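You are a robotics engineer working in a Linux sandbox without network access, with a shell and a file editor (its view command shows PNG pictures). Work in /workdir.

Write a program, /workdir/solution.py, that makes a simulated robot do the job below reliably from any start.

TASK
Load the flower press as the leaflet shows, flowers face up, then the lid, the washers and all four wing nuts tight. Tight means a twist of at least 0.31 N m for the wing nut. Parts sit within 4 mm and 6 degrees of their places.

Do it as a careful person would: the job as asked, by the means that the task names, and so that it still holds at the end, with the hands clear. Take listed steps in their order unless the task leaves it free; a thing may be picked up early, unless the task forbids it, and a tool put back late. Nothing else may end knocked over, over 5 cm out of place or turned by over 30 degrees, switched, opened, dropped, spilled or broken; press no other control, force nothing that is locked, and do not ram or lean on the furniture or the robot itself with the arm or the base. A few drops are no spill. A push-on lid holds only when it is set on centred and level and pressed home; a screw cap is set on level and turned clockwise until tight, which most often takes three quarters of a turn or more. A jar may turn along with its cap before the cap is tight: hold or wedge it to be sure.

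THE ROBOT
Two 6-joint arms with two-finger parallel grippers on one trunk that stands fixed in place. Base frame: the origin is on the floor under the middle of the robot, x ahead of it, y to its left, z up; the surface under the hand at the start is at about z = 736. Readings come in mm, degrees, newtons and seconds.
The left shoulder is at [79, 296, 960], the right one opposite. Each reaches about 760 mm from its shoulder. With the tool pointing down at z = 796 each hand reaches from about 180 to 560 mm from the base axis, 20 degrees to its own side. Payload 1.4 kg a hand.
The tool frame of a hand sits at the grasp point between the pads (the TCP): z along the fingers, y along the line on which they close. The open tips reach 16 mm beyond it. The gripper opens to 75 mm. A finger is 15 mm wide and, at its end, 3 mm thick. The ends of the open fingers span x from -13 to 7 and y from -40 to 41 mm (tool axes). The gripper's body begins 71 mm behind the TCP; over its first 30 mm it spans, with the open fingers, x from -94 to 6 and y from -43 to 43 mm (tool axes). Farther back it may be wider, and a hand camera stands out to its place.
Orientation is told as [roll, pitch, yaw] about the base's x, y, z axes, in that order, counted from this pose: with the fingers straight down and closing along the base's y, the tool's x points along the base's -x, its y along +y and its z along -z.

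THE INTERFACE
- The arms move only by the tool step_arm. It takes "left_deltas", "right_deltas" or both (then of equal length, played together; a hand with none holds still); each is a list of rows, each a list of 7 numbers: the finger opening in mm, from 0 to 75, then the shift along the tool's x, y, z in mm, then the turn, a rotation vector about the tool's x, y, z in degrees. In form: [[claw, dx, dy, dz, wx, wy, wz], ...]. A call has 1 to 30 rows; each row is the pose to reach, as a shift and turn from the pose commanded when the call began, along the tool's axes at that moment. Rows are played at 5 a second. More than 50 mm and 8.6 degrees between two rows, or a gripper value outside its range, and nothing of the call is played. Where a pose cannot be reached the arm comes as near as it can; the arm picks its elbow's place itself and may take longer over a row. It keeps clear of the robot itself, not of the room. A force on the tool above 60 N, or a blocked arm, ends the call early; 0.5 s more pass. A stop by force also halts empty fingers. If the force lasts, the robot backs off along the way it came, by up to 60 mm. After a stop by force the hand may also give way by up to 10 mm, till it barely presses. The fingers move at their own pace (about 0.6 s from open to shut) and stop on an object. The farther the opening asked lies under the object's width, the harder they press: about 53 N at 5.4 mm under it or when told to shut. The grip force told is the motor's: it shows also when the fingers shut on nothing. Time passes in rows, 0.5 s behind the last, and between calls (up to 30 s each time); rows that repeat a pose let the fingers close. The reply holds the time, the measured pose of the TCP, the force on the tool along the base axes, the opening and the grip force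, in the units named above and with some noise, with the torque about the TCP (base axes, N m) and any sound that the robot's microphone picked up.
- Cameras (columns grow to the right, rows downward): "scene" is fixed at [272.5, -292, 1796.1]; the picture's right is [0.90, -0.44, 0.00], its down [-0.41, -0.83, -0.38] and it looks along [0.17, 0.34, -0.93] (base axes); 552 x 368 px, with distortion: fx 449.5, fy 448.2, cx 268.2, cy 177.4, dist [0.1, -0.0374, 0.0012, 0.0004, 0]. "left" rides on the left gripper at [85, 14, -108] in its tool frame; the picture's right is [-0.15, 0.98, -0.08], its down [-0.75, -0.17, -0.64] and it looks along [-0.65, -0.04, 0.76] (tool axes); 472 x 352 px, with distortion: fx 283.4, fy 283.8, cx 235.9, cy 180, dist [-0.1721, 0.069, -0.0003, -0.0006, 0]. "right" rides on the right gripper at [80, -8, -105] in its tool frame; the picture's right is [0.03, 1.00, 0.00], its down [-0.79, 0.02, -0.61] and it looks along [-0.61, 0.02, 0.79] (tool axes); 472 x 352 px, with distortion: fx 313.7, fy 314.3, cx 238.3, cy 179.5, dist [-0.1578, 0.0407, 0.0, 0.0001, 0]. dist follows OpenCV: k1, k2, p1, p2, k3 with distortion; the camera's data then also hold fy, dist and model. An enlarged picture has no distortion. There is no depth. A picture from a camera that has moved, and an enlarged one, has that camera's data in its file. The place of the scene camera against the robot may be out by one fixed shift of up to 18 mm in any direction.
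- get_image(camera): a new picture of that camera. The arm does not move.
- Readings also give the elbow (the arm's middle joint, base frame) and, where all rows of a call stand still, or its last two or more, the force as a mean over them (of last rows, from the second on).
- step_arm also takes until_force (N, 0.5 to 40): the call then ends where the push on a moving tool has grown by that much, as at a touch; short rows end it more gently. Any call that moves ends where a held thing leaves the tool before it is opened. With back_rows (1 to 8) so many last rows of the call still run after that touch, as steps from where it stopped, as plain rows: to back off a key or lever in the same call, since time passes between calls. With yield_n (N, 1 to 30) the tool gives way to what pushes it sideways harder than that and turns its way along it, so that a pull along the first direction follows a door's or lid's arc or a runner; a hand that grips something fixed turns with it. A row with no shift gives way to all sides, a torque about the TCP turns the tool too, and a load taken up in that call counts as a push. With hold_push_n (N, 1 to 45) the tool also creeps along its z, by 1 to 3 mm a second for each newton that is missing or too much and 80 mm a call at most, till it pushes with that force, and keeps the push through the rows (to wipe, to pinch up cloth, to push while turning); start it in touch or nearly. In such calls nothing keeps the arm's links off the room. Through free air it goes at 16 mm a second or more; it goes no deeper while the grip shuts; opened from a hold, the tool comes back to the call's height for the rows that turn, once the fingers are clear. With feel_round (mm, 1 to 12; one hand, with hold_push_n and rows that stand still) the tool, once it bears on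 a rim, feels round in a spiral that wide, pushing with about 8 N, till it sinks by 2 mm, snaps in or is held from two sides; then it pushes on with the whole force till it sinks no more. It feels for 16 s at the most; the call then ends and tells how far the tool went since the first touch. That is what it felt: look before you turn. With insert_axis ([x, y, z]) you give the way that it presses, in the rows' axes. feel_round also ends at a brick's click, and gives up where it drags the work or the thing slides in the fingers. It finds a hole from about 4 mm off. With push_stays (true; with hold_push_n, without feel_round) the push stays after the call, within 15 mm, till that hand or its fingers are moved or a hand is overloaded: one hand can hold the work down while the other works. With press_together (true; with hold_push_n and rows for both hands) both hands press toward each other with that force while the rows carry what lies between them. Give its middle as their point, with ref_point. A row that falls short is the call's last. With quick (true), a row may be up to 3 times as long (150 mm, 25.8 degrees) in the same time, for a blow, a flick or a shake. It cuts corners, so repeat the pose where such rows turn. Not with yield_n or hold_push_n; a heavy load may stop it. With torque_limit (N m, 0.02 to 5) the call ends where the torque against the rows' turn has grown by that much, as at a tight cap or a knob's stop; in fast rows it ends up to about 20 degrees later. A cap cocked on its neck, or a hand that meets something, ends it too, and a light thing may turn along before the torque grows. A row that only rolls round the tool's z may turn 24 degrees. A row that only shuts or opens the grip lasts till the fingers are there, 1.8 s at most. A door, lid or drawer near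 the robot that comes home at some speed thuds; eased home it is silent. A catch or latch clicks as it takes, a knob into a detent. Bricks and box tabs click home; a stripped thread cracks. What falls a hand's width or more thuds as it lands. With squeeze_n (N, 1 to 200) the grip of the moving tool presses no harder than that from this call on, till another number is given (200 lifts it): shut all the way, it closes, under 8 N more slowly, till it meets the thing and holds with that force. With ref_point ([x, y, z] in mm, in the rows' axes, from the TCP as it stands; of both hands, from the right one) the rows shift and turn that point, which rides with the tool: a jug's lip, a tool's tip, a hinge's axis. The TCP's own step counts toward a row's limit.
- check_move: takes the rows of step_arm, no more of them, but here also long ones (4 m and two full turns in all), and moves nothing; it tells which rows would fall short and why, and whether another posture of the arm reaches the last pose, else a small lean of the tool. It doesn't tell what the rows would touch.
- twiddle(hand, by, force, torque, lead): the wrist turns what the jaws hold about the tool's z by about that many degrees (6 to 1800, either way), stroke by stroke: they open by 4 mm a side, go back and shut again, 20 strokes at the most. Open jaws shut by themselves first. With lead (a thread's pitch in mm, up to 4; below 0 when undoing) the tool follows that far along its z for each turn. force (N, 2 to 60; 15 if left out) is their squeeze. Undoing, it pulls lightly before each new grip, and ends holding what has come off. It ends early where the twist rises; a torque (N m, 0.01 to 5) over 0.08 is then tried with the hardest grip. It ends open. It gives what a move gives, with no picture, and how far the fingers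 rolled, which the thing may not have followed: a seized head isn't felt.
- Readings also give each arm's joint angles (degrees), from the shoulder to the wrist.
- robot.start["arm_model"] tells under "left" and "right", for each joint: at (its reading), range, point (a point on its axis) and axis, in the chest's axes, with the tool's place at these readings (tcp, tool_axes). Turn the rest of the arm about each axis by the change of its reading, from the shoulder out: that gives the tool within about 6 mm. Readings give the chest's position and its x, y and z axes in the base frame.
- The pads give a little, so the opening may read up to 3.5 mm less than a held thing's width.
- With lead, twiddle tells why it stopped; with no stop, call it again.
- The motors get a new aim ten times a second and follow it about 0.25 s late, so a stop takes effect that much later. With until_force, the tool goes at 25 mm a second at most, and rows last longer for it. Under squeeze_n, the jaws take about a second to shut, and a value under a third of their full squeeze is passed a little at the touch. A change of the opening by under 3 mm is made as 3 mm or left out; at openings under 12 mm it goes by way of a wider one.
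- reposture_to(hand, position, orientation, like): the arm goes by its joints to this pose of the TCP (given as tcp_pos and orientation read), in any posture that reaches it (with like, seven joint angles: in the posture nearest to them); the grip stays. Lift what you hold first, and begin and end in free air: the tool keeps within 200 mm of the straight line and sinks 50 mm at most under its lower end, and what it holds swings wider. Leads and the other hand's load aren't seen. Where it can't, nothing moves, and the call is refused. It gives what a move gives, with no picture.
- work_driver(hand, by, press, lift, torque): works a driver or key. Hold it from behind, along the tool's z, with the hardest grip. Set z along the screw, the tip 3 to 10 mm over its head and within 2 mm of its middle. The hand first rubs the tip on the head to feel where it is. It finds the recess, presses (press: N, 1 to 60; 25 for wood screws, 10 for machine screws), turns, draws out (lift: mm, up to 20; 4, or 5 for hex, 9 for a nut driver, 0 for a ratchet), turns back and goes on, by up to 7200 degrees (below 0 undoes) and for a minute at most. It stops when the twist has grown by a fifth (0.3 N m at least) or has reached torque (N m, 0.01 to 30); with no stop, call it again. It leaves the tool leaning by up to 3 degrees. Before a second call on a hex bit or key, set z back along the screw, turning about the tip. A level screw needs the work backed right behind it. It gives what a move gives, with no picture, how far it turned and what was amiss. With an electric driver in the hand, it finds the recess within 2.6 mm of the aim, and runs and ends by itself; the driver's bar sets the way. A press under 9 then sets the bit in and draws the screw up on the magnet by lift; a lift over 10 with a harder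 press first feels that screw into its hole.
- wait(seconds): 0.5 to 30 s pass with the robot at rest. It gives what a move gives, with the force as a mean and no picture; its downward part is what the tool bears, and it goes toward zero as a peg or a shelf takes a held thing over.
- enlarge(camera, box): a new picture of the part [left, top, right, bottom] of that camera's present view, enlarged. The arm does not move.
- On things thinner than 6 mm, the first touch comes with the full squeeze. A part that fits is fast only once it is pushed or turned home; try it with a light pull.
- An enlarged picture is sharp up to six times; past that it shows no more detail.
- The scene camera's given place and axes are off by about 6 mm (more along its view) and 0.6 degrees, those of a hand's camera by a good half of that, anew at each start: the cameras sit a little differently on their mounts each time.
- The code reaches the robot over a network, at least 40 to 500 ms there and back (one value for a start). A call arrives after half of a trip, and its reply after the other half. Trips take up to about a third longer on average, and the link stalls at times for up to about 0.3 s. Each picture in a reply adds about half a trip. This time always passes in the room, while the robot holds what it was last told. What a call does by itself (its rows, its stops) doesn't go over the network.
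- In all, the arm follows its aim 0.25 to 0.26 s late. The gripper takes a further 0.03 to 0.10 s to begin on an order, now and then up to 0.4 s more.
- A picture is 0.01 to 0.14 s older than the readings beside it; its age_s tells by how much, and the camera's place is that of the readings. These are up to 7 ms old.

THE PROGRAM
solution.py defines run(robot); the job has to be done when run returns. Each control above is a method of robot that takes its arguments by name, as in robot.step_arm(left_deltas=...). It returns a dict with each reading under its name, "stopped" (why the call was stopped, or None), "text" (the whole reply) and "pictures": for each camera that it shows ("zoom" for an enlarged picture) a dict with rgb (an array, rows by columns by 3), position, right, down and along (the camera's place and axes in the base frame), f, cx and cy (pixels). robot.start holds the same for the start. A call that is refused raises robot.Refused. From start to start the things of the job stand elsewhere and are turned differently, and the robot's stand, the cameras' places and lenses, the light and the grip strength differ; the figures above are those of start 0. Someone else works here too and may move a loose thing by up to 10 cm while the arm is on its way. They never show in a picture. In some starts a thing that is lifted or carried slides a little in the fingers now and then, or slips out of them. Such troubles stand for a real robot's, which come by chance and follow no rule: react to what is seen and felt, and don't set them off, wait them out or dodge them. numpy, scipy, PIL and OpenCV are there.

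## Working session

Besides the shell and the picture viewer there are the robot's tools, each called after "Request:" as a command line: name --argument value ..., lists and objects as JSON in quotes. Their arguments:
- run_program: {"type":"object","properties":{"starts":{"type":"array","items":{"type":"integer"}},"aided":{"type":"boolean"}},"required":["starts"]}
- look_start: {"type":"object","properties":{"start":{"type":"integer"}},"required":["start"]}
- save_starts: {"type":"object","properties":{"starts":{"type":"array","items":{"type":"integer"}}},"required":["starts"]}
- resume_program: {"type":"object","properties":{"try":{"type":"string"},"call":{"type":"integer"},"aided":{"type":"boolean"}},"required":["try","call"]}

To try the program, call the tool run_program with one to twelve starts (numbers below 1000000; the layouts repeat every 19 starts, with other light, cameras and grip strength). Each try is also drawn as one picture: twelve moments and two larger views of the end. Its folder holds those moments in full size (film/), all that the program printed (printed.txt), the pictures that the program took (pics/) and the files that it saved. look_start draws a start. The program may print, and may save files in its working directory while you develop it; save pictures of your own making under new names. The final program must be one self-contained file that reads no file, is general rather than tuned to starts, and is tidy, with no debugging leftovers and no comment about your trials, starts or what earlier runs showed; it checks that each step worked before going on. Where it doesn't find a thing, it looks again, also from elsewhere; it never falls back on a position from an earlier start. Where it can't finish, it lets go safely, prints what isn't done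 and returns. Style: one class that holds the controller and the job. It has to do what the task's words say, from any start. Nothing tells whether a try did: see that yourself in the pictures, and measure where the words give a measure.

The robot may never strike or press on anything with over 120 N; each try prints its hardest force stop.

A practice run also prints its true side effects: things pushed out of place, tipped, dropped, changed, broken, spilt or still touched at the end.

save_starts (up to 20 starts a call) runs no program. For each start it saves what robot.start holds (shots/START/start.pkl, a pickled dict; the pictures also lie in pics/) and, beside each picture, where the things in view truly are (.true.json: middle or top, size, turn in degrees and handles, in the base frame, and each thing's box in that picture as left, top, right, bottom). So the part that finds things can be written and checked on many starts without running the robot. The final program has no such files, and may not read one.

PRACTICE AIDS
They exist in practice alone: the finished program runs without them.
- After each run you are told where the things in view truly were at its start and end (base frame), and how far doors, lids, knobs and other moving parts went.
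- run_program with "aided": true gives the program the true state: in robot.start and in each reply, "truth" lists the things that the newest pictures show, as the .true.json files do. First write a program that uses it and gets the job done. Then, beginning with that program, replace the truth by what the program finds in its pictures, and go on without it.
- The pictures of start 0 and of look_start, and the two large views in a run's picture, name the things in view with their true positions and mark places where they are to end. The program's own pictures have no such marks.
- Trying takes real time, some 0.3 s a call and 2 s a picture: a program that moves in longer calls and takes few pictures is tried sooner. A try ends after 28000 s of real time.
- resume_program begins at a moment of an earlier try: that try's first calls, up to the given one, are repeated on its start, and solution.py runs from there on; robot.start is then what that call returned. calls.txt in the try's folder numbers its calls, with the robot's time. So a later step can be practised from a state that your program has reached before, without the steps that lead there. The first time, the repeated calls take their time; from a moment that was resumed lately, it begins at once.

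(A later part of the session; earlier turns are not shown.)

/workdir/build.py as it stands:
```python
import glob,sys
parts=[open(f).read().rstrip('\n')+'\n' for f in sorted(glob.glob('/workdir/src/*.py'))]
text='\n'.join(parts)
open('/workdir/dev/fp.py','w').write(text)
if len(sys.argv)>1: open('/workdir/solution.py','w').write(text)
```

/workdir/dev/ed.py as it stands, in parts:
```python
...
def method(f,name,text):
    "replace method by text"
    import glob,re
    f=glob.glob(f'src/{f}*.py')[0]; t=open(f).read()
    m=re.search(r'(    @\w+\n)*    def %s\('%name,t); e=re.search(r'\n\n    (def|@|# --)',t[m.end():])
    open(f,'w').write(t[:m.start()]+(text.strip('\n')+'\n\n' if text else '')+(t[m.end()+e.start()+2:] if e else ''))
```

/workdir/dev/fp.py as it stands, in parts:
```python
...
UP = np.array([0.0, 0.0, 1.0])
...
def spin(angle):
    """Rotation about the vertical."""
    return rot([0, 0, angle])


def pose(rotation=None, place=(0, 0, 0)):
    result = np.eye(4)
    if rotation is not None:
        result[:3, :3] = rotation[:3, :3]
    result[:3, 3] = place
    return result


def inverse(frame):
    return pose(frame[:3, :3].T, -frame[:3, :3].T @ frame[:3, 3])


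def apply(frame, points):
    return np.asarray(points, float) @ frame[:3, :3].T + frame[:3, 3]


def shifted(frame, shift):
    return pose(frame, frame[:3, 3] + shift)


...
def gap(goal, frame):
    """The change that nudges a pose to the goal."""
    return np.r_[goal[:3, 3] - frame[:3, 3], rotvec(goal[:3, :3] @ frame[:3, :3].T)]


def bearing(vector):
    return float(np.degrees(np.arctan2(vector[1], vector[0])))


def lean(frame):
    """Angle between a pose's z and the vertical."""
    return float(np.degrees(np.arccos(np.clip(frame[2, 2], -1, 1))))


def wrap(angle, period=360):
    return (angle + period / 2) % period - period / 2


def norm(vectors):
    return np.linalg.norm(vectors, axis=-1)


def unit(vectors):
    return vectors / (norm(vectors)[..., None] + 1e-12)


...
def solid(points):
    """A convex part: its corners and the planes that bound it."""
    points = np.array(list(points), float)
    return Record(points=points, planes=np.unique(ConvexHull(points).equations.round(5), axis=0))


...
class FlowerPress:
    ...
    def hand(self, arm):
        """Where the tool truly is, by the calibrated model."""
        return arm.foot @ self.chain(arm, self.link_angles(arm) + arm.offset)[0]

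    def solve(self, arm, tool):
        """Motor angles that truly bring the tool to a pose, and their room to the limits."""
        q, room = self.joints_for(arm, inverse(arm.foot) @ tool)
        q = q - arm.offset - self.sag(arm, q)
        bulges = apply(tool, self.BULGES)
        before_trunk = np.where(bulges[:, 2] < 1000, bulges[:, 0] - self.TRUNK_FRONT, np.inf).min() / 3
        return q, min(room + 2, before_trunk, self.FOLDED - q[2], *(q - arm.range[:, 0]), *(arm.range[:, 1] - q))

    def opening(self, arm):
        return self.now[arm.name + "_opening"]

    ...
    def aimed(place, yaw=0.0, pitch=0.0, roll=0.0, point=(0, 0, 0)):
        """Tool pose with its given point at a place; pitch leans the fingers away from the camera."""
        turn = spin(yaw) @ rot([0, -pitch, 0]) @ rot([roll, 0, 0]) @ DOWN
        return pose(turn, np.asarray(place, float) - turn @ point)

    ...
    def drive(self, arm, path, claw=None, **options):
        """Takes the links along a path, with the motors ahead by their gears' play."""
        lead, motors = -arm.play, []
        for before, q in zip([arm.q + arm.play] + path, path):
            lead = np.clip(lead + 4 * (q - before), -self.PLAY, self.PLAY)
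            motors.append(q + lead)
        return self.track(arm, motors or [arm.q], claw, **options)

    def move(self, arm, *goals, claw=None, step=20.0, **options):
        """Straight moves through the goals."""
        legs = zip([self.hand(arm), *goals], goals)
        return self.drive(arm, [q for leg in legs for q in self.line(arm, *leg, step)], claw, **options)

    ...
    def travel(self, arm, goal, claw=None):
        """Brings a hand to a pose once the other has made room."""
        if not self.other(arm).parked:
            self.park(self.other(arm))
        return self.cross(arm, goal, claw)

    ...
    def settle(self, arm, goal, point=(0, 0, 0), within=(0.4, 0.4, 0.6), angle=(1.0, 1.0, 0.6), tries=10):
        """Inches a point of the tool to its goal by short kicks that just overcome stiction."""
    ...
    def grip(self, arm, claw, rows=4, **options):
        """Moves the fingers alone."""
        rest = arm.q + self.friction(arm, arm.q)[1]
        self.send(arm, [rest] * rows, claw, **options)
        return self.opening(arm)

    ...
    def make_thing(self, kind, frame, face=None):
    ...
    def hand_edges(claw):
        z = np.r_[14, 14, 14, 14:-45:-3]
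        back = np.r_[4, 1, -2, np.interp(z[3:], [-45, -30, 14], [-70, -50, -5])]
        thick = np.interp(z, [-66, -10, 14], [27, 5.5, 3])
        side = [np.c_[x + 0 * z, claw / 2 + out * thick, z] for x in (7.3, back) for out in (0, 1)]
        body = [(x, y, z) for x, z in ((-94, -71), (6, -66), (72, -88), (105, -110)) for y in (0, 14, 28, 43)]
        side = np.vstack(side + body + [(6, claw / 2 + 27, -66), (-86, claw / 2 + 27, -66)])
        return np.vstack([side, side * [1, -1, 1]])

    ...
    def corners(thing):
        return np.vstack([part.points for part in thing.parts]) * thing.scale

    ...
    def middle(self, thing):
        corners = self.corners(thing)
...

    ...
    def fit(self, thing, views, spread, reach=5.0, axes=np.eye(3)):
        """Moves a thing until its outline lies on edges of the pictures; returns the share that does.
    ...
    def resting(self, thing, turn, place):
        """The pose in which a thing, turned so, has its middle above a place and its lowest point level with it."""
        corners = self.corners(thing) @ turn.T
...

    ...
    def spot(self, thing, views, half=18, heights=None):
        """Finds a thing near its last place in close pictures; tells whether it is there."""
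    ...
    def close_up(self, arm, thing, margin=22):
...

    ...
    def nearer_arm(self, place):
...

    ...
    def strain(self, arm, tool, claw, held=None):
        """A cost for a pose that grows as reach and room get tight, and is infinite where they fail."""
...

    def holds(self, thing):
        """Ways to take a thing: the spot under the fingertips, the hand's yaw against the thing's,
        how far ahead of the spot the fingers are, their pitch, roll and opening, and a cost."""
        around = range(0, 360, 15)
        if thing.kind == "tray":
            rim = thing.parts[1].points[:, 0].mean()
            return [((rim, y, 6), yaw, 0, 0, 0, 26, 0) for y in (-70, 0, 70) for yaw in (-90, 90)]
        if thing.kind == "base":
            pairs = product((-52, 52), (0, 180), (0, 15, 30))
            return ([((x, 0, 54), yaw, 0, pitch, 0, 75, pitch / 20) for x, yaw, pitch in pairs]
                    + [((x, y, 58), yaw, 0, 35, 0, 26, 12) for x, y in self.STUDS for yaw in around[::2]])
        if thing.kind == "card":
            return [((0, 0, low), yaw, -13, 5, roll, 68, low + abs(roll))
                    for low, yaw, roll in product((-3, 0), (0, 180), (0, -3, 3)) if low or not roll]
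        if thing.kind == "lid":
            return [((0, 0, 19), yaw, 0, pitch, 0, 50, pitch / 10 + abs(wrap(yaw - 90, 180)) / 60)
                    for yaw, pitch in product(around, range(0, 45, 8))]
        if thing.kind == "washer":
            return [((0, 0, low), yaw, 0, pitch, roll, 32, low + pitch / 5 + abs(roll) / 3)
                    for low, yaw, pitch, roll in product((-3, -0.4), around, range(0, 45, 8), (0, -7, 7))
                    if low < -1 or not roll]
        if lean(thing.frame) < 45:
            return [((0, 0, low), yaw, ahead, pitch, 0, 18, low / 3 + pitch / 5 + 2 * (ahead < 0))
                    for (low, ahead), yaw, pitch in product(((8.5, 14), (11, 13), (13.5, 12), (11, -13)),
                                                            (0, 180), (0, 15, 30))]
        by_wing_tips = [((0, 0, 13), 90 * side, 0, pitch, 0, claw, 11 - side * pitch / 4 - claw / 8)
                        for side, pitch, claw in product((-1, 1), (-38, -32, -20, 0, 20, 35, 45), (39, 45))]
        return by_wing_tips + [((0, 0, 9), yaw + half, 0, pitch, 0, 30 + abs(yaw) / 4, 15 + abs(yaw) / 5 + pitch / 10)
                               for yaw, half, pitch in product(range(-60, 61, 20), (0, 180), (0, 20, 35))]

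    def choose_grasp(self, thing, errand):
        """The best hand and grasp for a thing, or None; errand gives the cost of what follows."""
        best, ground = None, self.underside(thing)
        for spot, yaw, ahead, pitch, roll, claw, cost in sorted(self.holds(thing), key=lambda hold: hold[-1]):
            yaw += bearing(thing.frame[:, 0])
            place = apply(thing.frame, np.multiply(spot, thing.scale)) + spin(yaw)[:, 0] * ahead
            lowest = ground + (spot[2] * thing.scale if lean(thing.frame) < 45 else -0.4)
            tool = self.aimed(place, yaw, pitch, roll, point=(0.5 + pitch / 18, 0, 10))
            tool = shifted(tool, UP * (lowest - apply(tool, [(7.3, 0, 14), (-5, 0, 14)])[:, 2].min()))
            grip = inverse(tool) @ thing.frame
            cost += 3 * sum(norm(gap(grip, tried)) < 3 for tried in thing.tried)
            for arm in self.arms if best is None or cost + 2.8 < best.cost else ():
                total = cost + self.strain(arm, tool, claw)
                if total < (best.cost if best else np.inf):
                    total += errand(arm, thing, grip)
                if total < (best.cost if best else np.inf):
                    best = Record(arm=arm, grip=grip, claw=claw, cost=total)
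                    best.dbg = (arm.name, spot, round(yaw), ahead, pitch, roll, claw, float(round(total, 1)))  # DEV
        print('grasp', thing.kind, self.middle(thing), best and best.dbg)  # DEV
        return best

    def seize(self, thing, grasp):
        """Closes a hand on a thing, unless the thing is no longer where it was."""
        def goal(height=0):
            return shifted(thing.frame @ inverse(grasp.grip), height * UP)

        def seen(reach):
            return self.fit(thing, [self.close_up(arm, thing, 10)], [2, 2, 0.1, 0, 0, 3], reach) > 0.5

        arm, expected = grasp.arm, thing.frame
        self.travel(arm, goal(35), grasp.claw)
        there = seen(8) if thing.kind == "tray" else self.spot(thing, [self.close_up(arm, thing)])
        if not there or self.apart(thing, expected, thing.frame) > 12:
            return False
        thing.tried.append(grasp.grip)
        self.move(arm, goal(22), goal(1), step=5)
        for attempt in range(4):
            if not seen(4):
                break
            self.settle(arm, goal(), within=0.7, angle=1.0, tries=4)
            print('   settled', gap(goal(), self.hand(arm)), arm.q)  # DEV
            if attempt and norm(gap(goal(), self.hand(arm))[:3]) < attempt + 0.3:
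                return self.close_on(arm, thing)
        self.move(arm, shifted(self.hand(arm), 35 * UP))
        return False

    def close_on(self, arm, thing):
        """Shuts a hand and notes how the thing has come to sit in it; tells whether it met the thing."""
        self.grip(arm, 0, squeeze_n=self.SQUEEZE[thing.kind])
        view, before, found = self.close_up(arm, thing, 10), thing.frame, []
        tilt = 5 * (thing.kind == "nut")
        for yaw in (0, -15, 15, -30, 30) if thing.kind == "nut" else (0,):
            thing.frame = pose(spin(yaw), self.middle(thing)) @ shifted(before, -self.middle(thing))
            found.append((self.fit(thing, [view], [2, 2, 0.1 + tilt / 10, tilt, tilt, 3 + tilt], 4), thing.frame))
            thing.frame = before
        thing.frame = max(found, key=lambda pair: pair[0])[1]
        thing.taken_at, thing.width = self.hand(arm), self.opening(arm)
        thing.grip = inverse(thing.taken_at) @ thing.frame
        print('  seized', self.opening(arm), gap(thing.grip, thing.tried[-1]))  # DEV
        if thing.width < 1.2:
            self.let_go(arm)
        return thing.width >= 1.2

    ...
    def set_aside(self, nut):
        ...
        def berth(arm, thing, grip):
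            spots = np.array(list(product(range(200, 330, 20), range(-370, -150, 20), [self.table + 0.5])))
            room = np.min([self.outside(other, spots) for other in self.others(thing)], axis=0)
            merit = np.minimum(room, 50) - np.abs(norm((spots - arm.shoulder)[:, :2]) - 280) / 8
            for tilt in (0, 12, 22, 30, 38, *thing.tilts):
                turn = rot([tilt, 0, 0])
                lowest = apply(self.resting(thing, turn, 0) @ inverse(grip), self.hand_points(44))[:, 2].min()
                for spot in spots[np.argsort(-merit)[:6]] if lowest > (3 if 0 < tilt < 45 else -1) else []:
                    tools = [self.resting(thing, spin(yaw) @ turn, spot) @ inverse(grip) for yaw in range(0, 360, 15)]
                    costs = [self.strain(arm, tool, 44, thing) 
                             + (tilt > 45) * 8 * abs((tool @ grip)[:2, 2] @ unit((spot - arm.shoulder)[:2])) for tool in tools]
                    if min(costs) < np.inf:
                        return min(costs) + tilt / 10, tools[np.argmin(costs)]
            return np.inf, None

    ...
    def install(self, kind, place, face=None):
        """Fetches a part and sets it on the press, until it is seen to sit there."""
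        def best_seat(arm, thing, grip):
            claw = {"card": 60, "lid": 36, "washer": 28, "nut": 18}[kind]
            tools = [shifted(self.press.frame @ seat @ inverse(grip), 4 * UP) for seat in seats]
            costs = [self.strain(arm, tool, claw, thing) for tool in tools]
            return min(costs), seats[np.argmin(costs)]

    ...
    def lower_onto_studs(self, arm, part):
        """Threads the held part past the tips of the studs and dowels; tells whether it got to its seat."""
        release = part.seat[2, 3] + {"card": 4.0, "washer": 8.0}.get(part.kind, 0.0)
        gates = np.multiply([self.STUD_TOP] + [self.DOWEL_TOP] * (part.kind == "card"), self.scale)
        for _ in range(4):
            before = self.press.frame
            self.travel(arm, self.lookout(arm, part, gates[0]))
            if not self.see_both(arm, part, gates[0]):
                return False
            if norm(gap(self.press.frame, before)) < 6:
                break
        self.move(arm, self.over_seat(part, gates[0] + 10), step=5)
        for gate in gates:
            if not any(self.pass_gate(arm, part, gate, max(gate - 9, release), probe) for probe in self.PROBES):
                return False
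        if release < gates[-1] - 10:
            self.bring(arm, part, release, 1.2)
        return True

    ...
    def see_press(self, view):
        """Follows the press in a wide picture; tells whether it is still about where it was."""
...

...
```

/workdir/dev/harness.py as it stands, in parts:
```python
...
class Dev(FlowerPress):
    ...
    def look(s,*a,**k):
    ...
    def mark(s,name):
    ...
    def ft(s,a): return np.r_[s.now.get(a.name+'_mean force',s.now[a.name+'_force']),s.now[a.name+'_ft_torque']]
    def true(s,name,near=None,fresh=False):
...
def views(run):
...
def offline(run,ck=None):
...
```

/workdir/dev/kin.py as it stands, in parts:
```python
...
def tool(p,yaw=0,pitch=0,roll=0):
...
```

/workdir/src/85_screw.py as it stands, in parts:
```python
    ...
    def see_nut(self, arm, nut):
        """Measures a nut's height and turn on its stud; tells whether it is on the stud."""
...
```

```bash
cd /workdir; cut -c1-130 runs/023*/log.txt | grep -v "^   spot\|^   bring\|^   held\|^   stud\|^   off" | sed -n '/grasp nut/,$p' | head -110;  grep "gate\|CK" runs/023*/log.txt | head -8 | cut -c1-80
```

```text
grasp nut [ 317.01 -186.15  742.62] ('right', (0, 0, 13), 27, 0, 20, 0, 45, 11.4)
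   settled [ 3.22  1.05 -4.35  0.55 -0.65  0.04] [ 18.51  18.81 144.08  -2.01  80.02  -4.92]
   settled [ 2.34  1.2  -4.39  0.44 -0.79  0.1 ] [ 18.53  18.82 144.1   -2.2   80.38  -3.5 ]
   settled [ 2.2   0.98 -4.41  0.46 -0.79  0.33] [ 18.58  18.82 144.1   -2.2   80.41  -3.52]
   settled [ 2.04  1.22 -4.44  0.41 -0.86  0.09] [ 18.52  18.83 144.09  -2.22  80.48  -3.01]
grasp nut [ 387.83 -200.09  741.7 ] ('right', (0, 0, 13), 30, 0, 45, 0, 45, 7.6)
   settled [ 3.11  1.1  -1.07 -0.07  0.07  0.  ] [ 10.71  27.82 153.69 -45.89  73.5  -16.81]
   settled [ 3.2   0.74 -0.46 -0.18 -0.26  0.16] [ 10.75  27.73 153.47 -45.41  73.58 -16.59]
   settled [ 1.47  0.09 -0.85 -0.23  0.62  0.09] [ 10.68  28.19 154.19 -47.31  73.5  -16.9 ]
  seized 30.8 [-0.74  0.07  2.14  1.84  1.32  0.77]
grasp nut [ 320.54 -364.32  745.2 ] ('right', (0, 0, 8.5), 1, 14, 0, 0, 18, 9.1)
   settled [ 0.66 -0.29  0.63  0.11 -0.46  0.05] [-11.78  32.04 119.32  29.79  88.88 -15.29]
   settled [-0.13 -0.27  0.61  0.11 -0.46  0.12] [-11.78  32.04 119.32  29.79  88.88 -15.29]
  seized 2.5 [-0.07  0.17 -0.39 -0.79 -0.46  0.38]
  gate -8.2 -8.0 [ 0.05  0.48 -0.22  0.01  0.67  0.21] [ 3.7   2.5  -0.3   0.04  0.    0.  ] 933
   nut 0.96 0.00 [52.53 28.47 65.24] -120.6 press [342.55  -0.38 735.  ] 62.7
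CK nut 939 t=1258 real=514
grasp nut [ 317.02 -186.14  742.65] ('right', (0, 0, 13), 27, 0, 20, 0, 45, 14.4)
   settled [ 0.7   0.7  -4.22  0.55 -0.7  -0.08] [ 18.59  19.06 143.83  -2.4   80.51  -3.91]
   settled [-0.44  0.93 -3.98  0.42 -0.63  0.06] [ 18.57  18.96 144.04  -2.8   80.71  -3.1 ]
   settled [-0.98  0.95 -4.2   0.59 -0.61  0.04] [ 18.33  18.96 143.92  -2.5   80.49  -3.89]
   settled [-0.87  0.76 -4.53  0.64 -0.69  0.11] [ 18.5   19.09 143.69  -2.2   80.49  -3.97]
grasp nut [ 450.1  -285.73  742.86] ('right', (0, 0, 9), 286, 0, 20, 0, 35.0, 40.3)
   settled [-0.29 -0.72 -1.63  0.41 -0.05 -0.03] [  2.61  41.53 101.81  34.08 105.3   72.51]
   settled [-1.48 -0.09 -2.35  0.41 -0.14  0.27] [  2.68  41.7  101.46  34.46 105.29  72.52]
   settled [-0.94 -0.42 -2.54  0.49 -0.31  0.02] [  2.71  41.82 101.19  34.79 105.38  72.52]
   settled [-0.5  -1.74 -2.49  0.33 -0.09 -0.14] [  2.48  41.62 101.58  34.37 105.09  72.52]
  seized 13.2 [ -6.95  -0.81   4.77  -4.47  -0.33 -29.74]
grasp nut [ 312.94 -361.65  743.07] ('right', (0, 0, 13), 34, 0, -38, 0, 45, 5.2)
   settled [ -1.52  -3.   -12.14  -0.23  -0.67  -0.47] [  2.73  62.25  85.43  72.97 107.5  -25.91]
   settled [ -1.55  -3.26 -12.66  -0.15  -0.9   -0.5 ] [  2.72  62.45  85.07  73.41 107.48 -25.81]
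   settled [ -1.04  -3.23 -12.2   -0.14  -1.06  -0.49] [  2.72  62.48  85.07  73.38 107.5  -25.81]
   settled [ -1.5   -2.94 -12.3   -0.06  -1.07  -0.22] [  2.79  62.5   85.09  73.38 107.69 -25.81]
grasp nut [ 312.37 -361.09  743.02] ('right', (0, 0, 13), 34, 0, -32, 0, 45, 6.3)
   settled [-0.02 -1.87 -3.74 -0.08 -0.74 -0.3 ] [  1.12  55.96  93.82  63.18 104.11 -30.71]
   settled [ 0.2  -1.95 -3.78 -0.08 -0.73 -0.35] [  1.12  55.96  93.83  63.18 104.1  -30.71]
   settled [ 0.2  -1.94 -3.81 -0.08 -0.73 -0.61] [  1.12  55.96  93.82  63.18 104.11 -30.71]
   settled [ 0.21 -1.94 -3.84 -0.08 -0.73 -0.55] [  1.1   55.96  93.82  63.17 104.11 -30.71]
grasp nut [ 443.87 -194.4   748.54] ('right', (0, 0, 8.5), -11, 14, 0, 0, 18, 8.8)
   settled [ 0.4  -0.07 -0.11  0.27 -0.22 -0.24] [11.32 53.71 77.22 50.52 88.17 19.11]
   settled [-0.56  0.3  -0.12  0.27 -0.22 -0.01] [11.32 53.71 77.22 50.52 88.17 19.11]
  seized 2.5 [ 0.59  0.16  0.   -0.03 -0.2  -0.37]
  gate -7.6 -8.0 [-0.35 -0.93  0.32 -0.52 -0.45  0.53] [-2.1  -1.9   0.2   0.19 -0.08  0.02] 1091
   nut 0.93 0.00 [-51.32 -29.33  65.34] 45.8 press [341.29   0.28 735.68] 62.4
CK nut 1097 t=1479 real=727
grasp nut [ 312.64 -361.19  743.05] ('right', (0, 0, 13), 34, 0, -38, 0, 45, 8.2)
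   settled [ -1.28  -2.61 -12.06  -0.31  -0.76  -0.42] [  2.62  62.22  85.41  73.1  107.1  -26.8 ]
   settled [ -1.51  -3.21 -12.9   -0.17  -1.07  -0.49] [  2.59  62.51  84.85  73.75 107.09 -26.61]
   settled [ -1.32  -3.16 -12.93  -0.17  -1.07  -0.42] [  2.59  62.51  84.86  73.75 107.12 -26.61]
   settled [ -0.91  -3.22 -11.79  -0.14  -0.48  -0.45] [  2.62  62.11  85.56  72.87 107.1  -26.51]
grasp nut [ 316.79 -185.99  742.8 ] ('right', (0, 0, 13), 27, 0, 20, 0, 45, 17.4)
   settled [ 0.86 -0.61 -3.11  0.6  -0.59  0.08] [ 21.13  19.39 143.09  -1.3   85.7    2.6 ]
   settled [ 0.82 -0.77 -3.34  0.63 -0.95 -0.09] [ 20.84  19.51 142.72  -0.7   85.48   2.7 ]
   settled [ 0.85 -0.36 -3.4   0.66 -0.99  0.45] [ 20.88  19.49 142.7   -0.61  85.3    2.02]
   settled [ 1.11 -0.16 -3.39  0.81 -0.98  0.26] [ 21.07  19.52 142.7   -0.6   85.3    1.59]
grasp nut [ 312.91 -361.16  742.99] ('right', (0, 0, 13), 35, 0, -32, 0, 45, 9.3)
   settled [-0.92 -2.08 -3.88  0.3  -0.41 -0.58] [  1.    55.73  93.81  62.99 103.88 -31.09]
   settled [-1.05 -2.08 -3.92  0.2  -0.62 -0.61] [  0.9   55.93  93.51  63.3  103.7  -31.1 ]
   settled [-1.1  -2.17 -3.87  0.2  -0.38 -0.61] [  0.89  55.72  93.79  62.98 103.71 -31.11]
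   settled [-1.38 -2.45 -3.89  0.33 -0.5  -0.41] [  0.97  56.09  93.37  63.39 103.83 -30.81]
grasp nut [ 317.34 -186.41  742.52] ('right', (0, 0, 13), 27, 0, 20, 0, 45, 21.2)
   settled [ 0.37 -1.24 -2.02  0.55 -0.52 -0.03] [ 22.11  20.73 140.38   2.37  87.2    2.7 ]
   settled [ 0.89 -1.1  -1.89  0.2  -0.66  0.16] [ 21.64  20.58 140.57   2.17  86.53   2.11]
   settled [-0.02 -0.7  -1.86  0.24 -0.34  0.75] [ 21.89  20.43 140.92   1.71  86.49   1.51]
  seized 31.1 [ 0.02  1.65  2.82 -8.51  0.07 -3.32]
  [1202 step_arm] ['stopped in row 9 (right hand): the held thing left the tool; the commanded pose is now the measured one']
grasp nut [ 312.52 -361.31  742.99] ('right', (0, 0, 13), 34, 0, -20, 0, 45, 10.2)
   settled [ 4.65 -0.21 -3.43 -0.22 -0.92  0.55] [ -1.33  44.02 108.6   47.9   99.32 -36.31]
   settled [ 4.75 -0.27 -3.44 -0.22 -0.93  0.59] [ -1.4   44.02 108.6   47.9   99.32 -36.32]
   settled [ 4.73 -0.24 -3.44 -0.25 -0.94  0.45] [ -1.4   44.02 108.6   47.9   99.32 -36.32]
   settled [ 4.72 -0.22 -3.41 -0.25 -0.95  0.6 ] [ -1.3   44.02 108.6   47.9   99.31 -36.39]
grasp nut [ 327.22 -176.09  745.09] ('right', (0, 0, 8.5), 87, 14, 0, 0, 18, 9.1)
Traceback (most recent call last):
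  File "solution.py", line 10, in run
    for x,y in s.STUDS: s.install('nut',[x,y,66]); s.mark('nut')
                        ~~~~~~~~~^^^^^^^^^^^^^^^^
  File "/workdir/dev/fp.py", line 1584, in install
    arm = self.fetch(kind, face, lambda *how: best_seat(*how)[0])
  File "/workdir/dev/fp.py", line 1408, in fetch
    arm = self.pick_up(thing, errand)
  File "/workdir/dev/fp.py", line 1354, in pick_up
    if grasp and self.seize(thing, grasp):
                 ~~~~~~~~~~^^^^^^^^^^^^^^
  File "/workdir/dev/fp.py", line 1327, in seize
    self.settle(arm, goal(), within=0.7, angle=1.0, tries=4)
    ~~~~~~~~~~~^^^^^^^^^^^^^^^^^^^^^^^^^^^^^^^^^^^^^^^^^^^^^
  File "/workdir/dev/fp.py", line 408, in settle
    self.send(arm, [before + middle, before + middle + kick, rest])
    ~~~~~~~~~^^^^^^^^^^^^^^^^^^^^^^^^^^^^^^^^^^^^^^^^^^^^^^^^^^^^^^
  File "/workdir/dev/fp.py", line 288, in send
    reply = self.call("step_arm", **{arm.name + "_deltas": deltas}, **options)
  File "/workdir/dev/harness.py", line 17, in call
    if time.time()-T0>Dev.budget: Dev.budget=1e9; raise KeyError('dev budget')
                                                  ^^^^^^^^^^^^^^^^^^^^^^^^^^^^
KeyError: 'dev budget'
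CK fail 1243 t=1690 real=904
  gate -7.6 -9.0 [ 0.19  0.38 10.33  0.57 -0.28  0.02] [ 1.2   1.9  -0.5  -0.01 
CK washer 685 t=947 real=109
  gate -9.8 -9.0 [-0.57  0.03  8.11 -0.02  0.03 -0.04] [0.7  0.5  0.   0.03 0.02
CK washer 722 t=990 real=169
  gate 0.3 -9.0 [ 1.89 -1.14 18.22  0.94  0.21  0.45] [ 1.7   1.1   2.9  -0.04  
  gate -8.6 -9.0 [ 0.18  0.81  9.3  -0.36  0.05  0.03] [ 1.9   1.8   0.4  -0.02 
CK washer 782 t=1057 real=287
  gate -8.6 -9.0 [ 0.23  0.48  9.33  0.06  0.03 -0.14] [0.3  0.4  0.2  0.   0.02
```

```bash
cd /workdir && cat > tmp/t.py <<'E'
import sys; sys.path.insert(0,'dev')
from harness import *
V=views('023_start0'); s=offline('023_start0',939); s.things=[]; s.fitted=[]
last=None
for n in V:
    v=V[n]
    if n<815 or v.f<600 or not 17<v.opening<50 or v.tool[2,3]>s.table+32: continue
    T=sorted([t for t in v.truth if t['name']=='wing nut'],key=lambda t:norm(t['centre']-v.tool[:3,3]))
    if not T or (last and n-last<12): continue
    last=n; t=T[0]; nut=s.make_thing('nut',pose(None,np.r_[v.tool[:2,3],s.table])); nut.tilts=(min((0,96,118),key=lambda a:abs(a-t['tilt'])),)
    g=s.table+3.5*(t['centre'][2]>747)
    if not s.spot(nut,[v],22,[g]): continue
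    f0=nut.frame
    for i in range(4): sup=s.fit(nut,[v],[5,5,5,3,3,3],2)
    low=apply(nut.frame,s.corners(nut))[:,2].min()
    pitch=-np.degrees(np.arcsin(v.tool[2,0]))
    print(n,'pitch %.0f tilt %d sup %.2f'%(pitch,t['tilt'],sup),'ground err %.1f'%(low-g),'tip over ground %.1f'%(apply(v.tool,[(7.3,0,14),(-5,0,14)])[:,2].min()-low),'roll %.1f'%np.degrees(v.tool[2,1]),gap(nut.frame,f0)[:3],s.middle(nut)-t['centre'])
E
python3 tmp/t.py; ls runs/023_start0/film
```

```text
   spot nut 0.34 0.85 [ 316.2  -186.17  742.46] -65 94
827 pitch 20 tilt 96 sup 0.96 ground err -1.6 tip over ground 5.5 roll 6.8 [ 1.08  0.73 -0.83] [ 2.19  2.77 -1.1 ]
   spot nut 0.35 0.85 [ 314.82 -186.09  742.72] -66 93
842 pitch 20 tilt 96 sup 0.96 ground err -2.1 tip over ground 5.8 roll 7.1 [ 2.76  1.92 -1.79] [ 1.9   3.29 -1.65]
   spot nut 0.67 0.94 [ 385.69 -198.23  741.48] -60 118
855 pitch 46 tilt 118 sup 0.94 ground err -0.3 tip over ground 0.5 roll 0.8 [ 0.22  0.15 -0.07] [-0.09  3.91  0.43]
   spot nut 0.46 0.69 [ 394.61 -185.72  740.87] 169 121
871 pitch 47 tilt 117 sup 0.96 ground err -0.5 tip over ground 0.1 roll 0.3 [ 0.58  0.39 -0.12] [-0.66  4.08  0.15]
   spot nut 0.47 0.93 [ 321.6  -364.    745.07] 1 0
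886 pitch 0 tilt 0 sup 0.93 ground err -1.1 tip over ground 11.2 roll -0.2 [ 0.47  0.04 -0.95] [ 2.06  2.06 -0.88]
   spot nut 0.34 0.82 [ 315.52 -186.43  742.77] -69 93
943 pitch 21 tilt 96 sup 0.96 ground err -1.8 tip over ground 5.4 roll 6.5 [ 2.03  2.17 -1.44] [ 2.03  2.81 -1.26]
   spot nut 0.35 0.84 [ 314.55 -186.38  742.62] -66 93
958 pitch 21 tilt 96 sup 0.96 ground err -2.3 tip over ground 5.6 roll 6.7 [ 2.74  1.93 -1.83] [ 1.6   3.02 -1.78]
   spot nut 0.62 0.97 [ 449.59 -286.47  742.4 ] 87 96
971 pitch 17 tilt 96 sup 0.97 ground err -0.7 tip over ground 2.5 roll -0.4 [ 0.21 -0.58 -0.55] [ 1.8   0.92 -0.16]
   spot nut 0.60 0.97 [ 449.73 -286.1   742.37] 87 96
986 pitch 17 tilt 96 sup 0.97 ground err -0.9 tip over ground 2.6 roll -0.8 [ 0.24 -0.66 -0.64] [ 1.96  1.21 -0.26]
   spot nut 0.62 0.79 [ 313.01 -361.31  742.15] 122 97
1006 pitch -42 tilt 96 sup 0.93 ground err -7.9 tip over ground 18.3 roll 0.7 [-1.41 -0.47 -7.62] [-0.19  1.94 -7.15]
   spot nut 0.57 0.78 [ 312.65 -361.53  742.06] 122 98
1021 pitch -43 tilt 96 sup 0.93 ground err -8.3 tip over ground 19.0 roll 0.6 [-1.46 -0.66 -8.07] [-0.6   1.55 -7.64]
   spot nut 0.47 0.77 [ 312.71 -360.69  742.39] 123 96
1034 pitch -34 tilt 96 sup 0.94 ground err -5.1 tip over ground 8.1 roll 1.9 [-0.28 -0.07 -4.89] [ 0.45  3.16 -4.72]
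   spot nut 0.46 0.77 [ 312.99 -360.73  742.51] 123 95
1049 pitch -34 tilt 96 sup 0.95 ground err -2.6 tip over ground 5.3 roll 2.1 [-0.03 -0.39 -2.29] [ 0.99  2.82 -1.82]
   spot nut 0.59 0.78 [ 312.85 -360.86  742.12] 123 97
1101 pitch -42 tilt 96 sup 0.95 ground err -3.6 tip over ground 14.0 roll 1.4 [-0.4  -0.34 -3.27] [ 0.53  2.73 -2.96]
   spot nut 0.58 0.78 [ 313.18 -361.24  742.12] 123 97
1116 pitch -43 tilt 96 sup 0.95 ground err -3.9 tip over ground 15.4 roll 1.4 [-0.52 -0.36 -3.59] [ 0.73  2.32 -3.29]
   spot nut 0.34 0.89 [ 316.06 -186.39  742.34] -65 94
1129 pitch 20 tilt 96 sup 0.94 ground err -1.9 tip over ground 4.4 roll 3.9 [ 2.02  1.24 -1.3 ] [ 2.34  2.39 -1.4 ]
   spot nut 0.35 0.88 [ 316.03 -185.95  742.11] -64 94
1144 pitch 19 tilt 96 sup 0.94 ground err -1.9 tip over ground 4.5 roll 4.2 [ 1.62  0.93 -1.12] [ 1.82  2.67 -1.26]
   spot nut 0.48 0.77 [ 312.84 -361.15  742.36] 123 96
1157 pitch -34 tilt 96 sup 0.94 ground err -5.0 tip over ground 8.2 roll 2.1 [-0.33  0.   -4.72] [ 0.56  2.73 -4.6 ]
   spot nut 0.45 0.76 [ 312.71 -361.48  742.35] 123 96
1172 pitch -34 tilt 96 sup 0.94 ground err -5.0 tip over ground 7.8 roll 2.3 [-0.31 -0.01 -4.72] [ 0.43  2.4  -4.61]
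   spot nut 0.33 0.88 [ 316.25 -186.23  742.27] -65 94
1185 pitch 17 tilt 96 sup 0.94 ground err -1.8 tip over ground 3.8 roll 2.4 [ 1.48  0.94 -1.1 ] [ 1.94  2.32 -1.12]
   spot nut 0.30 0.91 [ 314.25 -184.5   742.53] -68 93
1201 pitch 18 tilt 96 sup 0.94 ground err -2.2 tip over ground 3.9 roll 2.7 [ 2.13  1.2  -1.59] [ 0.57  3.3  -1.4 ]
   spot nut 0.41 0.79 [ 312.8  -360.84  742.85] 124 95
1213 pitch -22 tilt 96 sup 0.95 ground err -2.4 tip over ground 5.3 roll 1.6 [ 0.34  0.26 -2.44] [ 1.29  3.15 -1.77]
   spot nut 0.41 0.78 [ 312.9  -360.92  742.81] 124 95
1228 pitch -22 tilt 96 sup 0.95 ground err -2.8 tip over ground 5.5 roll 1.7 [ 0.41  0.29 -2.76] [ 1.45  3.12 -2.14]
   spot nut 0.31 0.93 [ 326.19 -176.1   745.13] 87 1
1241 pitch 0 tilt 0 sup 0.93 ground err -0.8 tip over ground 15.8 roll 0.5 [-0.    0.28 -0.59] [ 0.15  2.19 -0.45]
00_837s.png
01_882s.png
02_979s.png
03_1032s.png
04_1086s.png
05_1145s.png
06_1271s.png
07_1339s.png
08_1410s.png
09_1487s.png
10_1650s.png
11_1690s.png
```

```bash
cd /workdir
cat > tmp/e.py <<'E'
import sys; sys.path.insert(0,'dev'); from ed import *
sub('35','''        z = np.r_[14, 14, 14, 14:-45:-3]
        back = np.r_[4, 1, -2, np.interp(z[3:], [-45, -30, 14], [-70, -50, -5])]''','''        z = np.r_[16, 16, 16, 16, 16:-45:-3]
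        back = np.r_[3, -1, -5, -9, np.interp(z[4:], [-45, -30, 16], [-70, -50, -12])]''')
sub('35','((-94, -71), (6, -66)','((-100, -68), (6, -66)')
sub('60','''            return [((0, 0, low), yaw, -13, 5, roll, 68, low + abs(roll))
                    for low, yaw, roll in product((-3, 0), (0, 180), (0, -3, 3)) if low or not roll]''','''            return [((0, 0, low), yaw, -13, 5, roll, 68, low + abs(roll))
                    for low, yaw, roll in product((-4.5, -2, -0.4), (0, 180), (0, -3, 3)) if low < -1 or not roll]''')
sub('60','[((rim, y, 6)','[((rim, y, 5)')
sub('60','[((0, 0, 19), yaw','[((0, 0, 17), yaw')
sub('60','product((-3, -0.4), around','product((-4.5, -0.4), around')
sub('60','((8.5, 14), (11, 13), (13.5, 12), (11, -13))','((6.5, 14), (9, 13), (11.5, 12), (10, -13))')
sub('60','product((-1, 1), (-38, -32, -20, 0, 20, 35, 45), (39, 45))]','product((-1, 1), (0, 10, 20, 35, 45), (39, 45))]')
method('60','choose_grasp','''
    def grasp_pose(self, thing, spot, yaw, ahead, pitch, roll):
        """The tool's pose for one of a thing's holds; beside a lying nut the fingertips touch the ground."""
        yaw += bearing(thing.frame[:, 0])
        place = apply(thing.frame, np.multiply(spot, thing.scale)) + spin(yaw)[:, 0] * ahead
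        lowest = place[2] if lean(thing.frame) < 45 else apply(thing.frame, self.corners(thing))[:, 2].min() - 0.4
        tool = self.aimed(place, yaw, pitch, roll, point=(0.5 + pitch / 18, 0, 10))
        return shifted(tool, UP * (lowest - apply(tool, [(6.5, 0, 16), (-12, 0, 16)])[:, 2].min()))

    def choose_grasp(self, thing, errand):
        """The best hand and grasp for a thing, or None; errand gives the cost of what follows."""
        best = None
        for *hold, claw, cost in sorted(self.holds(thing), key=lambda hold: hold[-1]):
            tool = self.grasp_pose(thing, *hold)
            cost += 3 * thing.tried.count(hold)
            for arm in self.arms if best is None or cost + 2.8 < best.cost else ():
                total = cost + self.strain(arm, tool, claw)
                if total < (best.cost if best else np.inf):
                    total += errand(arm, thing, inverse(tool) @ thing.frame)
                if total < (best.cost if best else np.inf):
                    best = Record(arm=arm, hold=hold, claw=claw, cost=total)
        print('grasp', thing.kind, self.middle(thing), best and (best.arm.name, best.hold, best.claw, '%.1f' % best.cost))  # DEV
        return best
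''')
sub('60','return shifted(thing.frame @ inverse(grasp.grip), height * UP)','return shifted(self.grasp_pose(thing, *grasp.hold), height * UP)')
sub('60','''            return self.fit(thing, [self.close_up(arm, thing, 10)], [2, 2, 0.1, 0, 0, 3], reach) > 0.5
''','''            view = self.close_up(arm, thing, 10)
            slant = norm(unit(self.middle(thing) - view.frame[:3, 3])[:2])
            return self.fit(thing, [view], [2, 2, 1.5 * slant ** 5, 0, 0, 3], reach) > 0.5
''')
sub('60','thing.tried.append(grasp.grip)','thing.tried.append(grasp.hold)')
sub('60',"gap(thing.grip, thing.tried[-1]))","gap(self.hand(arm), self.grasp_pose(thing, *thing.tried[-1])))")
sub('60','''                    tools = [self.resting(thing, spin(yaw) @ turn, spot) @ inverse(grip) for yaw in range(0, 360, 15)]
                    costs = [self.strain(arm, tool, 44, thing) 
                             + (tilt > 45) * 8 * abs((tool @ grip)[:2, 2] @ unit((spot - arm.shoulder)[:2])) for tool in tools]
''','''                    yaws = [yaw for yaw in range(0, 360, 20)
                            if tilt < 45 or self.strain(arm, self.aimed(spot + 20 * UP, yaw + 90, 45), 45, thing) < 4.5]
                    tools = [self.resting(thing, spin(yaw) @ turn, spot) @ inverse(grip) for yaw in yaws]
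                    costs = [self.strain(arm, tool, 44, thing) for tool in tools] + [np.inf]
''')
sub('80','@ inverse(grip), 4 * UP)','@ inverse(grip), 6 * UP)')
sub('80','{"card": 4.0, "washer": 8.0}','{"card": 4.5, "washer": 8.0}')
open('src/85_screw.py','a').write('''
    def astride(self, nut, yaw, height=0):
        """The tool's pose with a finger on either side of a nut's hub."""
        return self.aimed(apply(self.press.frame, nut.seat[:3, 3]) + height * UP, yaw, point=(0, 0, 18.5))

    def turning_range(self, arm, nut):
        """The yaws through which a hand can turn a nut, in the order of tightening."""
        facing = bearing(self.press.frame[:3, 3] - arm.shoulder)
        return [yaw for yaw in facing + np.arange(140, -141, -2) if self.solve(arm, self.astride(nut, yaw))[1] > 8]

    def twist(self, arm, nut, start, end, height=0, pace=15, **options):
        """Turns the hand about a nut's stud, by so many degrees a row."""
        yaws = np.linspace(start, end, int(abs(end - start) / pace) + 2)
        return self.drive(arm, [self.solve(arm, self.astride(nut, yaw, height))[0] for yaw in yaws[:1 if height else 0].tolist() + yaws[1:].tolist()], **options)
''')
E
python3 tmp/e.py && python3 build.py && cat > solution.py <<'E'
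import sys; sys.path.insert(0,'/workdir/dev')
from harness import *
def run(robot):
    sys.stdout=open('log.txt','w',buffering=1); Dev.budget=1100
    s=Dev(robot,resume='018_start0/ck_610.pkl')
    try:
        lid=s.fitted[-1]; lid.parts=s.make_thing('lid',None).parts; lid.seat[2,3]=47.25*s.scale
        s.press.parts=[solid(apply(lid.seat,p.points*s.scale)/s.scale) for p in lid.parts]+s.make_thing('base',None).parts
        for t in s.things: t.tried=[]
        for x,y in s.STUDS: s.install('washer',[x,y,56]); s.mark('washer')
        for x,y in s.STUDS: s.install('nut',[x,y,65]); s.mark('nut')
        nut=s.fitted[-1]; arm=s.nearer_arm(nut.frame[:3,3]); Y=s.turning_range(arm,nut); print(arm.name,Y[0],Y[-1]); hi=Y[0]-15
        for k in range(8):
            w=bearing((s.press.frame@nut.seat)[:,0]); a=Y[0]-(Y[0]-w)%180
            if k==0: s.travel(arm,s.astride(nut,a,10),42)
            else: s.twist(arm,nut,hi-180,a,10,20)
            s.see_press(s.look(arm)); s.see_nut(arm,nut); t=s.true('wing nut',nut.frame[:3,3],True)[0]; print('   T',t['foot_top_z'],t['yaw'],t['tilt'])
            a+=wrap(bearing(nut.frame[:,0])-a,180)
            s.move(arm,s.astride(nut,a),step=4); s.settle(arm,s.astride(nut,a),(0,0,14),0.8,2,3)
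            print('stroke',k,'%.0f'%a,s.grip(arm,0,squeeze_n=30)); s.twist(arm,nut,a,hi-180); print('  ',s.opening(arm),s.ft(arm),gap(s.astride(nut,hi-180),s.hand(arm)))
            s.grip(arm,42,2)
        s.mark('end')
    except Exception: traceback.print_exc(file=sys.stdout); s.mark('fail')
E
```

```text
(no output)
```

Request:
resume_program --try "018_start0" --call 610 --aided true

```text
start 0: the program ran to its end; ended at 1752 s after 645 calls; force stops 0; side effects: none; picture: runs/024_start0/film.png
truly, at the start (base frame, mm): flower press base middle [547.0, 99.0, 772.0], turned 51.0 degrees; spacer card middle [609.0, 291.0, 751.0], turned -102.0 degrees; daisy blotter middle [679.0, 271.0, 751.0], turned 69.0 degrees; spacer card middle [457.0, 327.0, 751.0], turned 71.0 degrees; pansy blotter middle [636.0, 433.0, 751.0], turned -86.0 degrees; spacer card middle [560.0, 447.0, 751.0], turned 87.0 degrees; fern blotter middle [717.0, 417.0, 751.0], turned 83.0 degrees; spacer card middle [535.0, 310.0, 751.0], turned -102.0 degrees; flower press lid middle [602.0, -122.0, 767.0], turned -94.0 degrees; thick washer middle [534.0, -56.0, 752.0], turned -92.0 degrees; thick washer middle [532.0, -107.0, 752.0], turned 79.0 degrees; thick washer middle [529.0, -166.0, 752.0], turned -96.0 degrees; thick washer middle [525.0, -224.0, 752.0], turned -68.0 degrees; wing nut middle [404.0, -6.0, 742.0], turned 14.0 degrees; wing nut middle [448.0, -288.0, 742.0], turned 86.0 degrees; wing nut middle [386.0, -202.0, 741.0], turned -60.0 degrees
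truly, at the end (base frame, mm): flower press base middle [343.0, -2.0, 772.0], turned 62.0 degrees; daisy blotter middle [343.0, -3.0, 761.0], turned -117.0 degrees; spacer card middle [344.0, -2.0, 757.0], turned -117.0 degrees; pansy blotter middle [343.0, -2.0, 769.0], turned -117.0 degrees; spacer card middle [345.0, -2.0, 773.0], turned -117.0 degrees; spacer card middle [343.0, -2.0, 765.0], turned 63.0 degrees; flower press lid middle [343.0, -2.0, 799.0], turned -117.0 degrees; thick washer middle [294.0, -35.0, 793.0], turned -29.0 degrees; thick washer middle [393.0, 30.0, 793.0], turned 109.0 degrees; thick washer middle [345.0, -62.0, 793.0], turned -42.0 degrees; thick washer middle [342.0, 57.0, 793.0], turned -5.0 degrees; wing nut middle [321.0, -192.0, 742.0], turned -4.0 degrees; wing nut middle [448.0, -288.0, 742.0], turned 86.0 degrees; wing nut middle [386.0, -202.0, 741.0], turned -60.0 degrees; wing nut middle [441.0, -198.0, 749.0], turned 169.0 degrees; wing nut tray middle [541.0, -139.0, 743.0], turned -93.0 degrees
```

```bash
cd /workdir; cut -c1-130 runs/024*/log.txt | grep -v "^   spot\|^   bring\|^   held\|^   stud\|^   off" | sed -n '/grasp nut/,$p' | sed 's/^\(   settled \[[^]]*\]\).*/\1/' | head -130;  grep "gate\|CK" runs/024*/log.txt | head -8 | cut -c1-80
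```

```text
grasp nut [ 317.01 -186.15  742.62] ('right', [(0, 0, 9), 120, 0, 0, 0], 45.0, '46.4')
   settled [ 0.32  0.21 -0.28 -0.11 -0.39 -0.04]
   settled [ 0.46  0.02 -0.28 -0.11 -0.39 -0.03]
  seized 29.7 [-1.75  0.31  0.96  0.1   0.39 -3.85]
grasp nut [ 316.41 -184.33  742.61] ('right', [(0, 0, 13), 90, 0, 0, 0], 45, '24.4')
   settled [-0.4  -0.64 -0.39 -0.04 -0.26  0.45]
   settled [-0.66 -0.37 -0.43 -0.04 -0.26  0.5 ]
  seized 30.5 [ 0.29 -0.44  1.15  0.    0.23  4.59]
grasp nut [ 315.86 -185.65  742.63] ('right', [(0, 0, 9), 20, 0, 0, 0], 35.0, '38.2')
   settled [ 1.03  0.38  0.16 -0.15 -0.46 -0.03]
   settled [ 0.62  0.37  0.06 -0.15 -0.44  0.04]
  seized 17.1 [  0.15   0.14   0.16   0.04   0.52 -22.25]
grasp nut [ 314.61 -186.28  742.44] ('right', [(0, 0, 13), 90, 0, 20, 0], 45, '20.5')
   settled [ 1.17  0.36 -0.69  0.15  0.21  0.06]
   settled [ 1.08  0.47 -0.86  0.09  0.14  0.  ]
   settled [ 1.18  0.88 -1.08  0.11  0.09  0.1 ]
  seized 30.5 [-0.79 -1.84  1.42 -0.07  0.07  3.11]
grasp nut [ 312.98 -186.42  742.58] ('right', [(0, 0, 9), 0, 0, 20, 0], 30.0, '37.2')
   settled [ 0.33  0.14  0.32  0.27 -0.47 -0.01]
   settled [-0.28  0.41  0.15  0.27 -0.47  0.02]
  seized 17.1 [ 0.38  0.35  0.73 -0.4   0.49 -2.27]
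grasp nut [ 318.14 -189.98  742.48] ('right', [(0, 0, 9), 0, 0, 20, 0], 30.0, '36.6')
   settled [ 0.22  0.49  0.57 -0.21 -0.6  -0.19]
   settled [-0.14  0.54  0.6  -0.21 -0.6  -0.23]
  seized 17.1 [-0.25  0.37 -0.39  0.17  0.6  -2.24]
grasp nut [ 318.39 -193.42  741.89] None
grasp nut [ 318.55 -193.64  741.93] None
grasp nut [ 318.82 -193.82  741.88] None
grasp nut [ 318.27 -193.75  741.89] None
grasp nut [ 318.91 -193.91  741.85] ('right', [(0, 0, 9), 40, 0, 0, 0], 40.0, '44.4')
   settled [ 0.27  0.58  0.11  0.55 -0.64 -0.25]
   settled [-0.13  0.31  0.11  0.55 -0.64 -0.35]
  seized 26.3 [ 2.15 -1.47 -0.42 -0.56  0.63 -1.9 ]
Traceback (most recent call last):
  File "solution.py", line 11, in run
    for x,y in s.STUDS: s.install('nut',[x,y,65]); s.mark('nut')
                        ~~~~~~~~~^^^^^^^^^^^^^^^^
  File "/workdir/dev/fp.py", line 1589, in install
    arm = self.fetch(kind, face, lambda *how: best_seat(*how)[0])
  File "/workdir/dev/fp.py", line 1410, in fetch
    self.set_aside(thing)
    ~~~~~~~~~~~~~~^^^^^^^
  File "/workdir/dev/fp.py", line 1440, in set_aside
    self.put_down(arm, nut.taken_at if tool is None else tool)
    ~~~~~~~~~~~~~^^^^^^^^^^^^^^^^^^^^^^^^^^^^^^^^^^^^^^^^^^^^^
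  File "/workdir/dev/fp.py", line 1447, in put_down
    self.let_go(arm)
    ~~~~~~~~~~~^^^^^
  File "/workdir/dev/fp.py", line 1395, in let_go
    self.move(arm, shifted(self.hand(arm), 35 * UP), step=8)
    ~~~~~~~~~^^^^^^^^^^^^^^^^^^^^^^^^^^^^^^^^^^^^^^^^^^^^^^^
  File "/workdir/dev/fp.py", line 338, in move
    return self.drive(arm, [q for leg in legs for q in self.line(arm, *leg, step)], claw, **options)
           ~~~~~~~~~~^^^^^^^^^^^^^^^^^^^^^^^^^^^^^^^^^^^^^^^^^^^^^^^^^^^^^^^^^^^^^^^^^^^^^^^^^^^^^^^
  File "/workdir/dev/fp.py", line 333, in drive
    return self.track(arm, motors or [arm.q], claw, **options)
           ~~~~~~~~~~^^^^^^^^^^^^^^^^^^^^^^^^^^^^^^^^^^^^^^^^^
  File "/workdir/dev/fp.py", line 305, in track
    if not self.send(arm, aims, claw, **options):
           ~~~~~~~~~^^^^^^^^^^^^^^^^^^^^^^^^^^^^
  File "/workdir/dev/fp.py", line 288, in send
    reply = self.call("step_arm", **{arm.name + "_deltas": deltas}, **options)
  File "/workdir/dev/harness.py", line 17, in call
    if time.time()-T0>Dev.budget: Dev.budget=1e9; raise KeyError('dev budget')
                                                  ^^^^^^^^^^^^^^^^^^^^^^^^^^^^
KeyError: 'dev budget'
CK fail 1256 t=1752 real=1101
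  gate -7.3 -9.0 [ 0.35  0.75 10.63  0.77 -0.16  0.23] [-0.2   0.4  -0.2  -0.02 
CK washer 695 t=957 real=127
  gate 0.6 -9.0 [-1.43 -2.54 18.55 -0.57 -0.76 -7.94] [-2.8  -2.1   4.1   0.01 -
  gate 0.7 -9.0 [-2.8  -3.76 18.61 -0.93 -0.41 -8.05] [-4.8  -2.7   3.6   0.01 -
  gate 0.7 -9.0 [-1.94 -4.06 18.6   0.04 -0.71 -8.1 ] [-3.1  -2.    4.8   0.03  
  gate -8.4 -9.0 [-0.42 -1.01  9.48 -0.37 -0.33 -7.36] [-1.7  -1.5  -0.1  -0.02 
CK washer 1027 t=1431 real=802
  gate -9.6 -9.0 [-0.22  0.46  8.32 -0.09 -0.27  0.03] [ 0.   -0.5  -0.2  -0.04 
```

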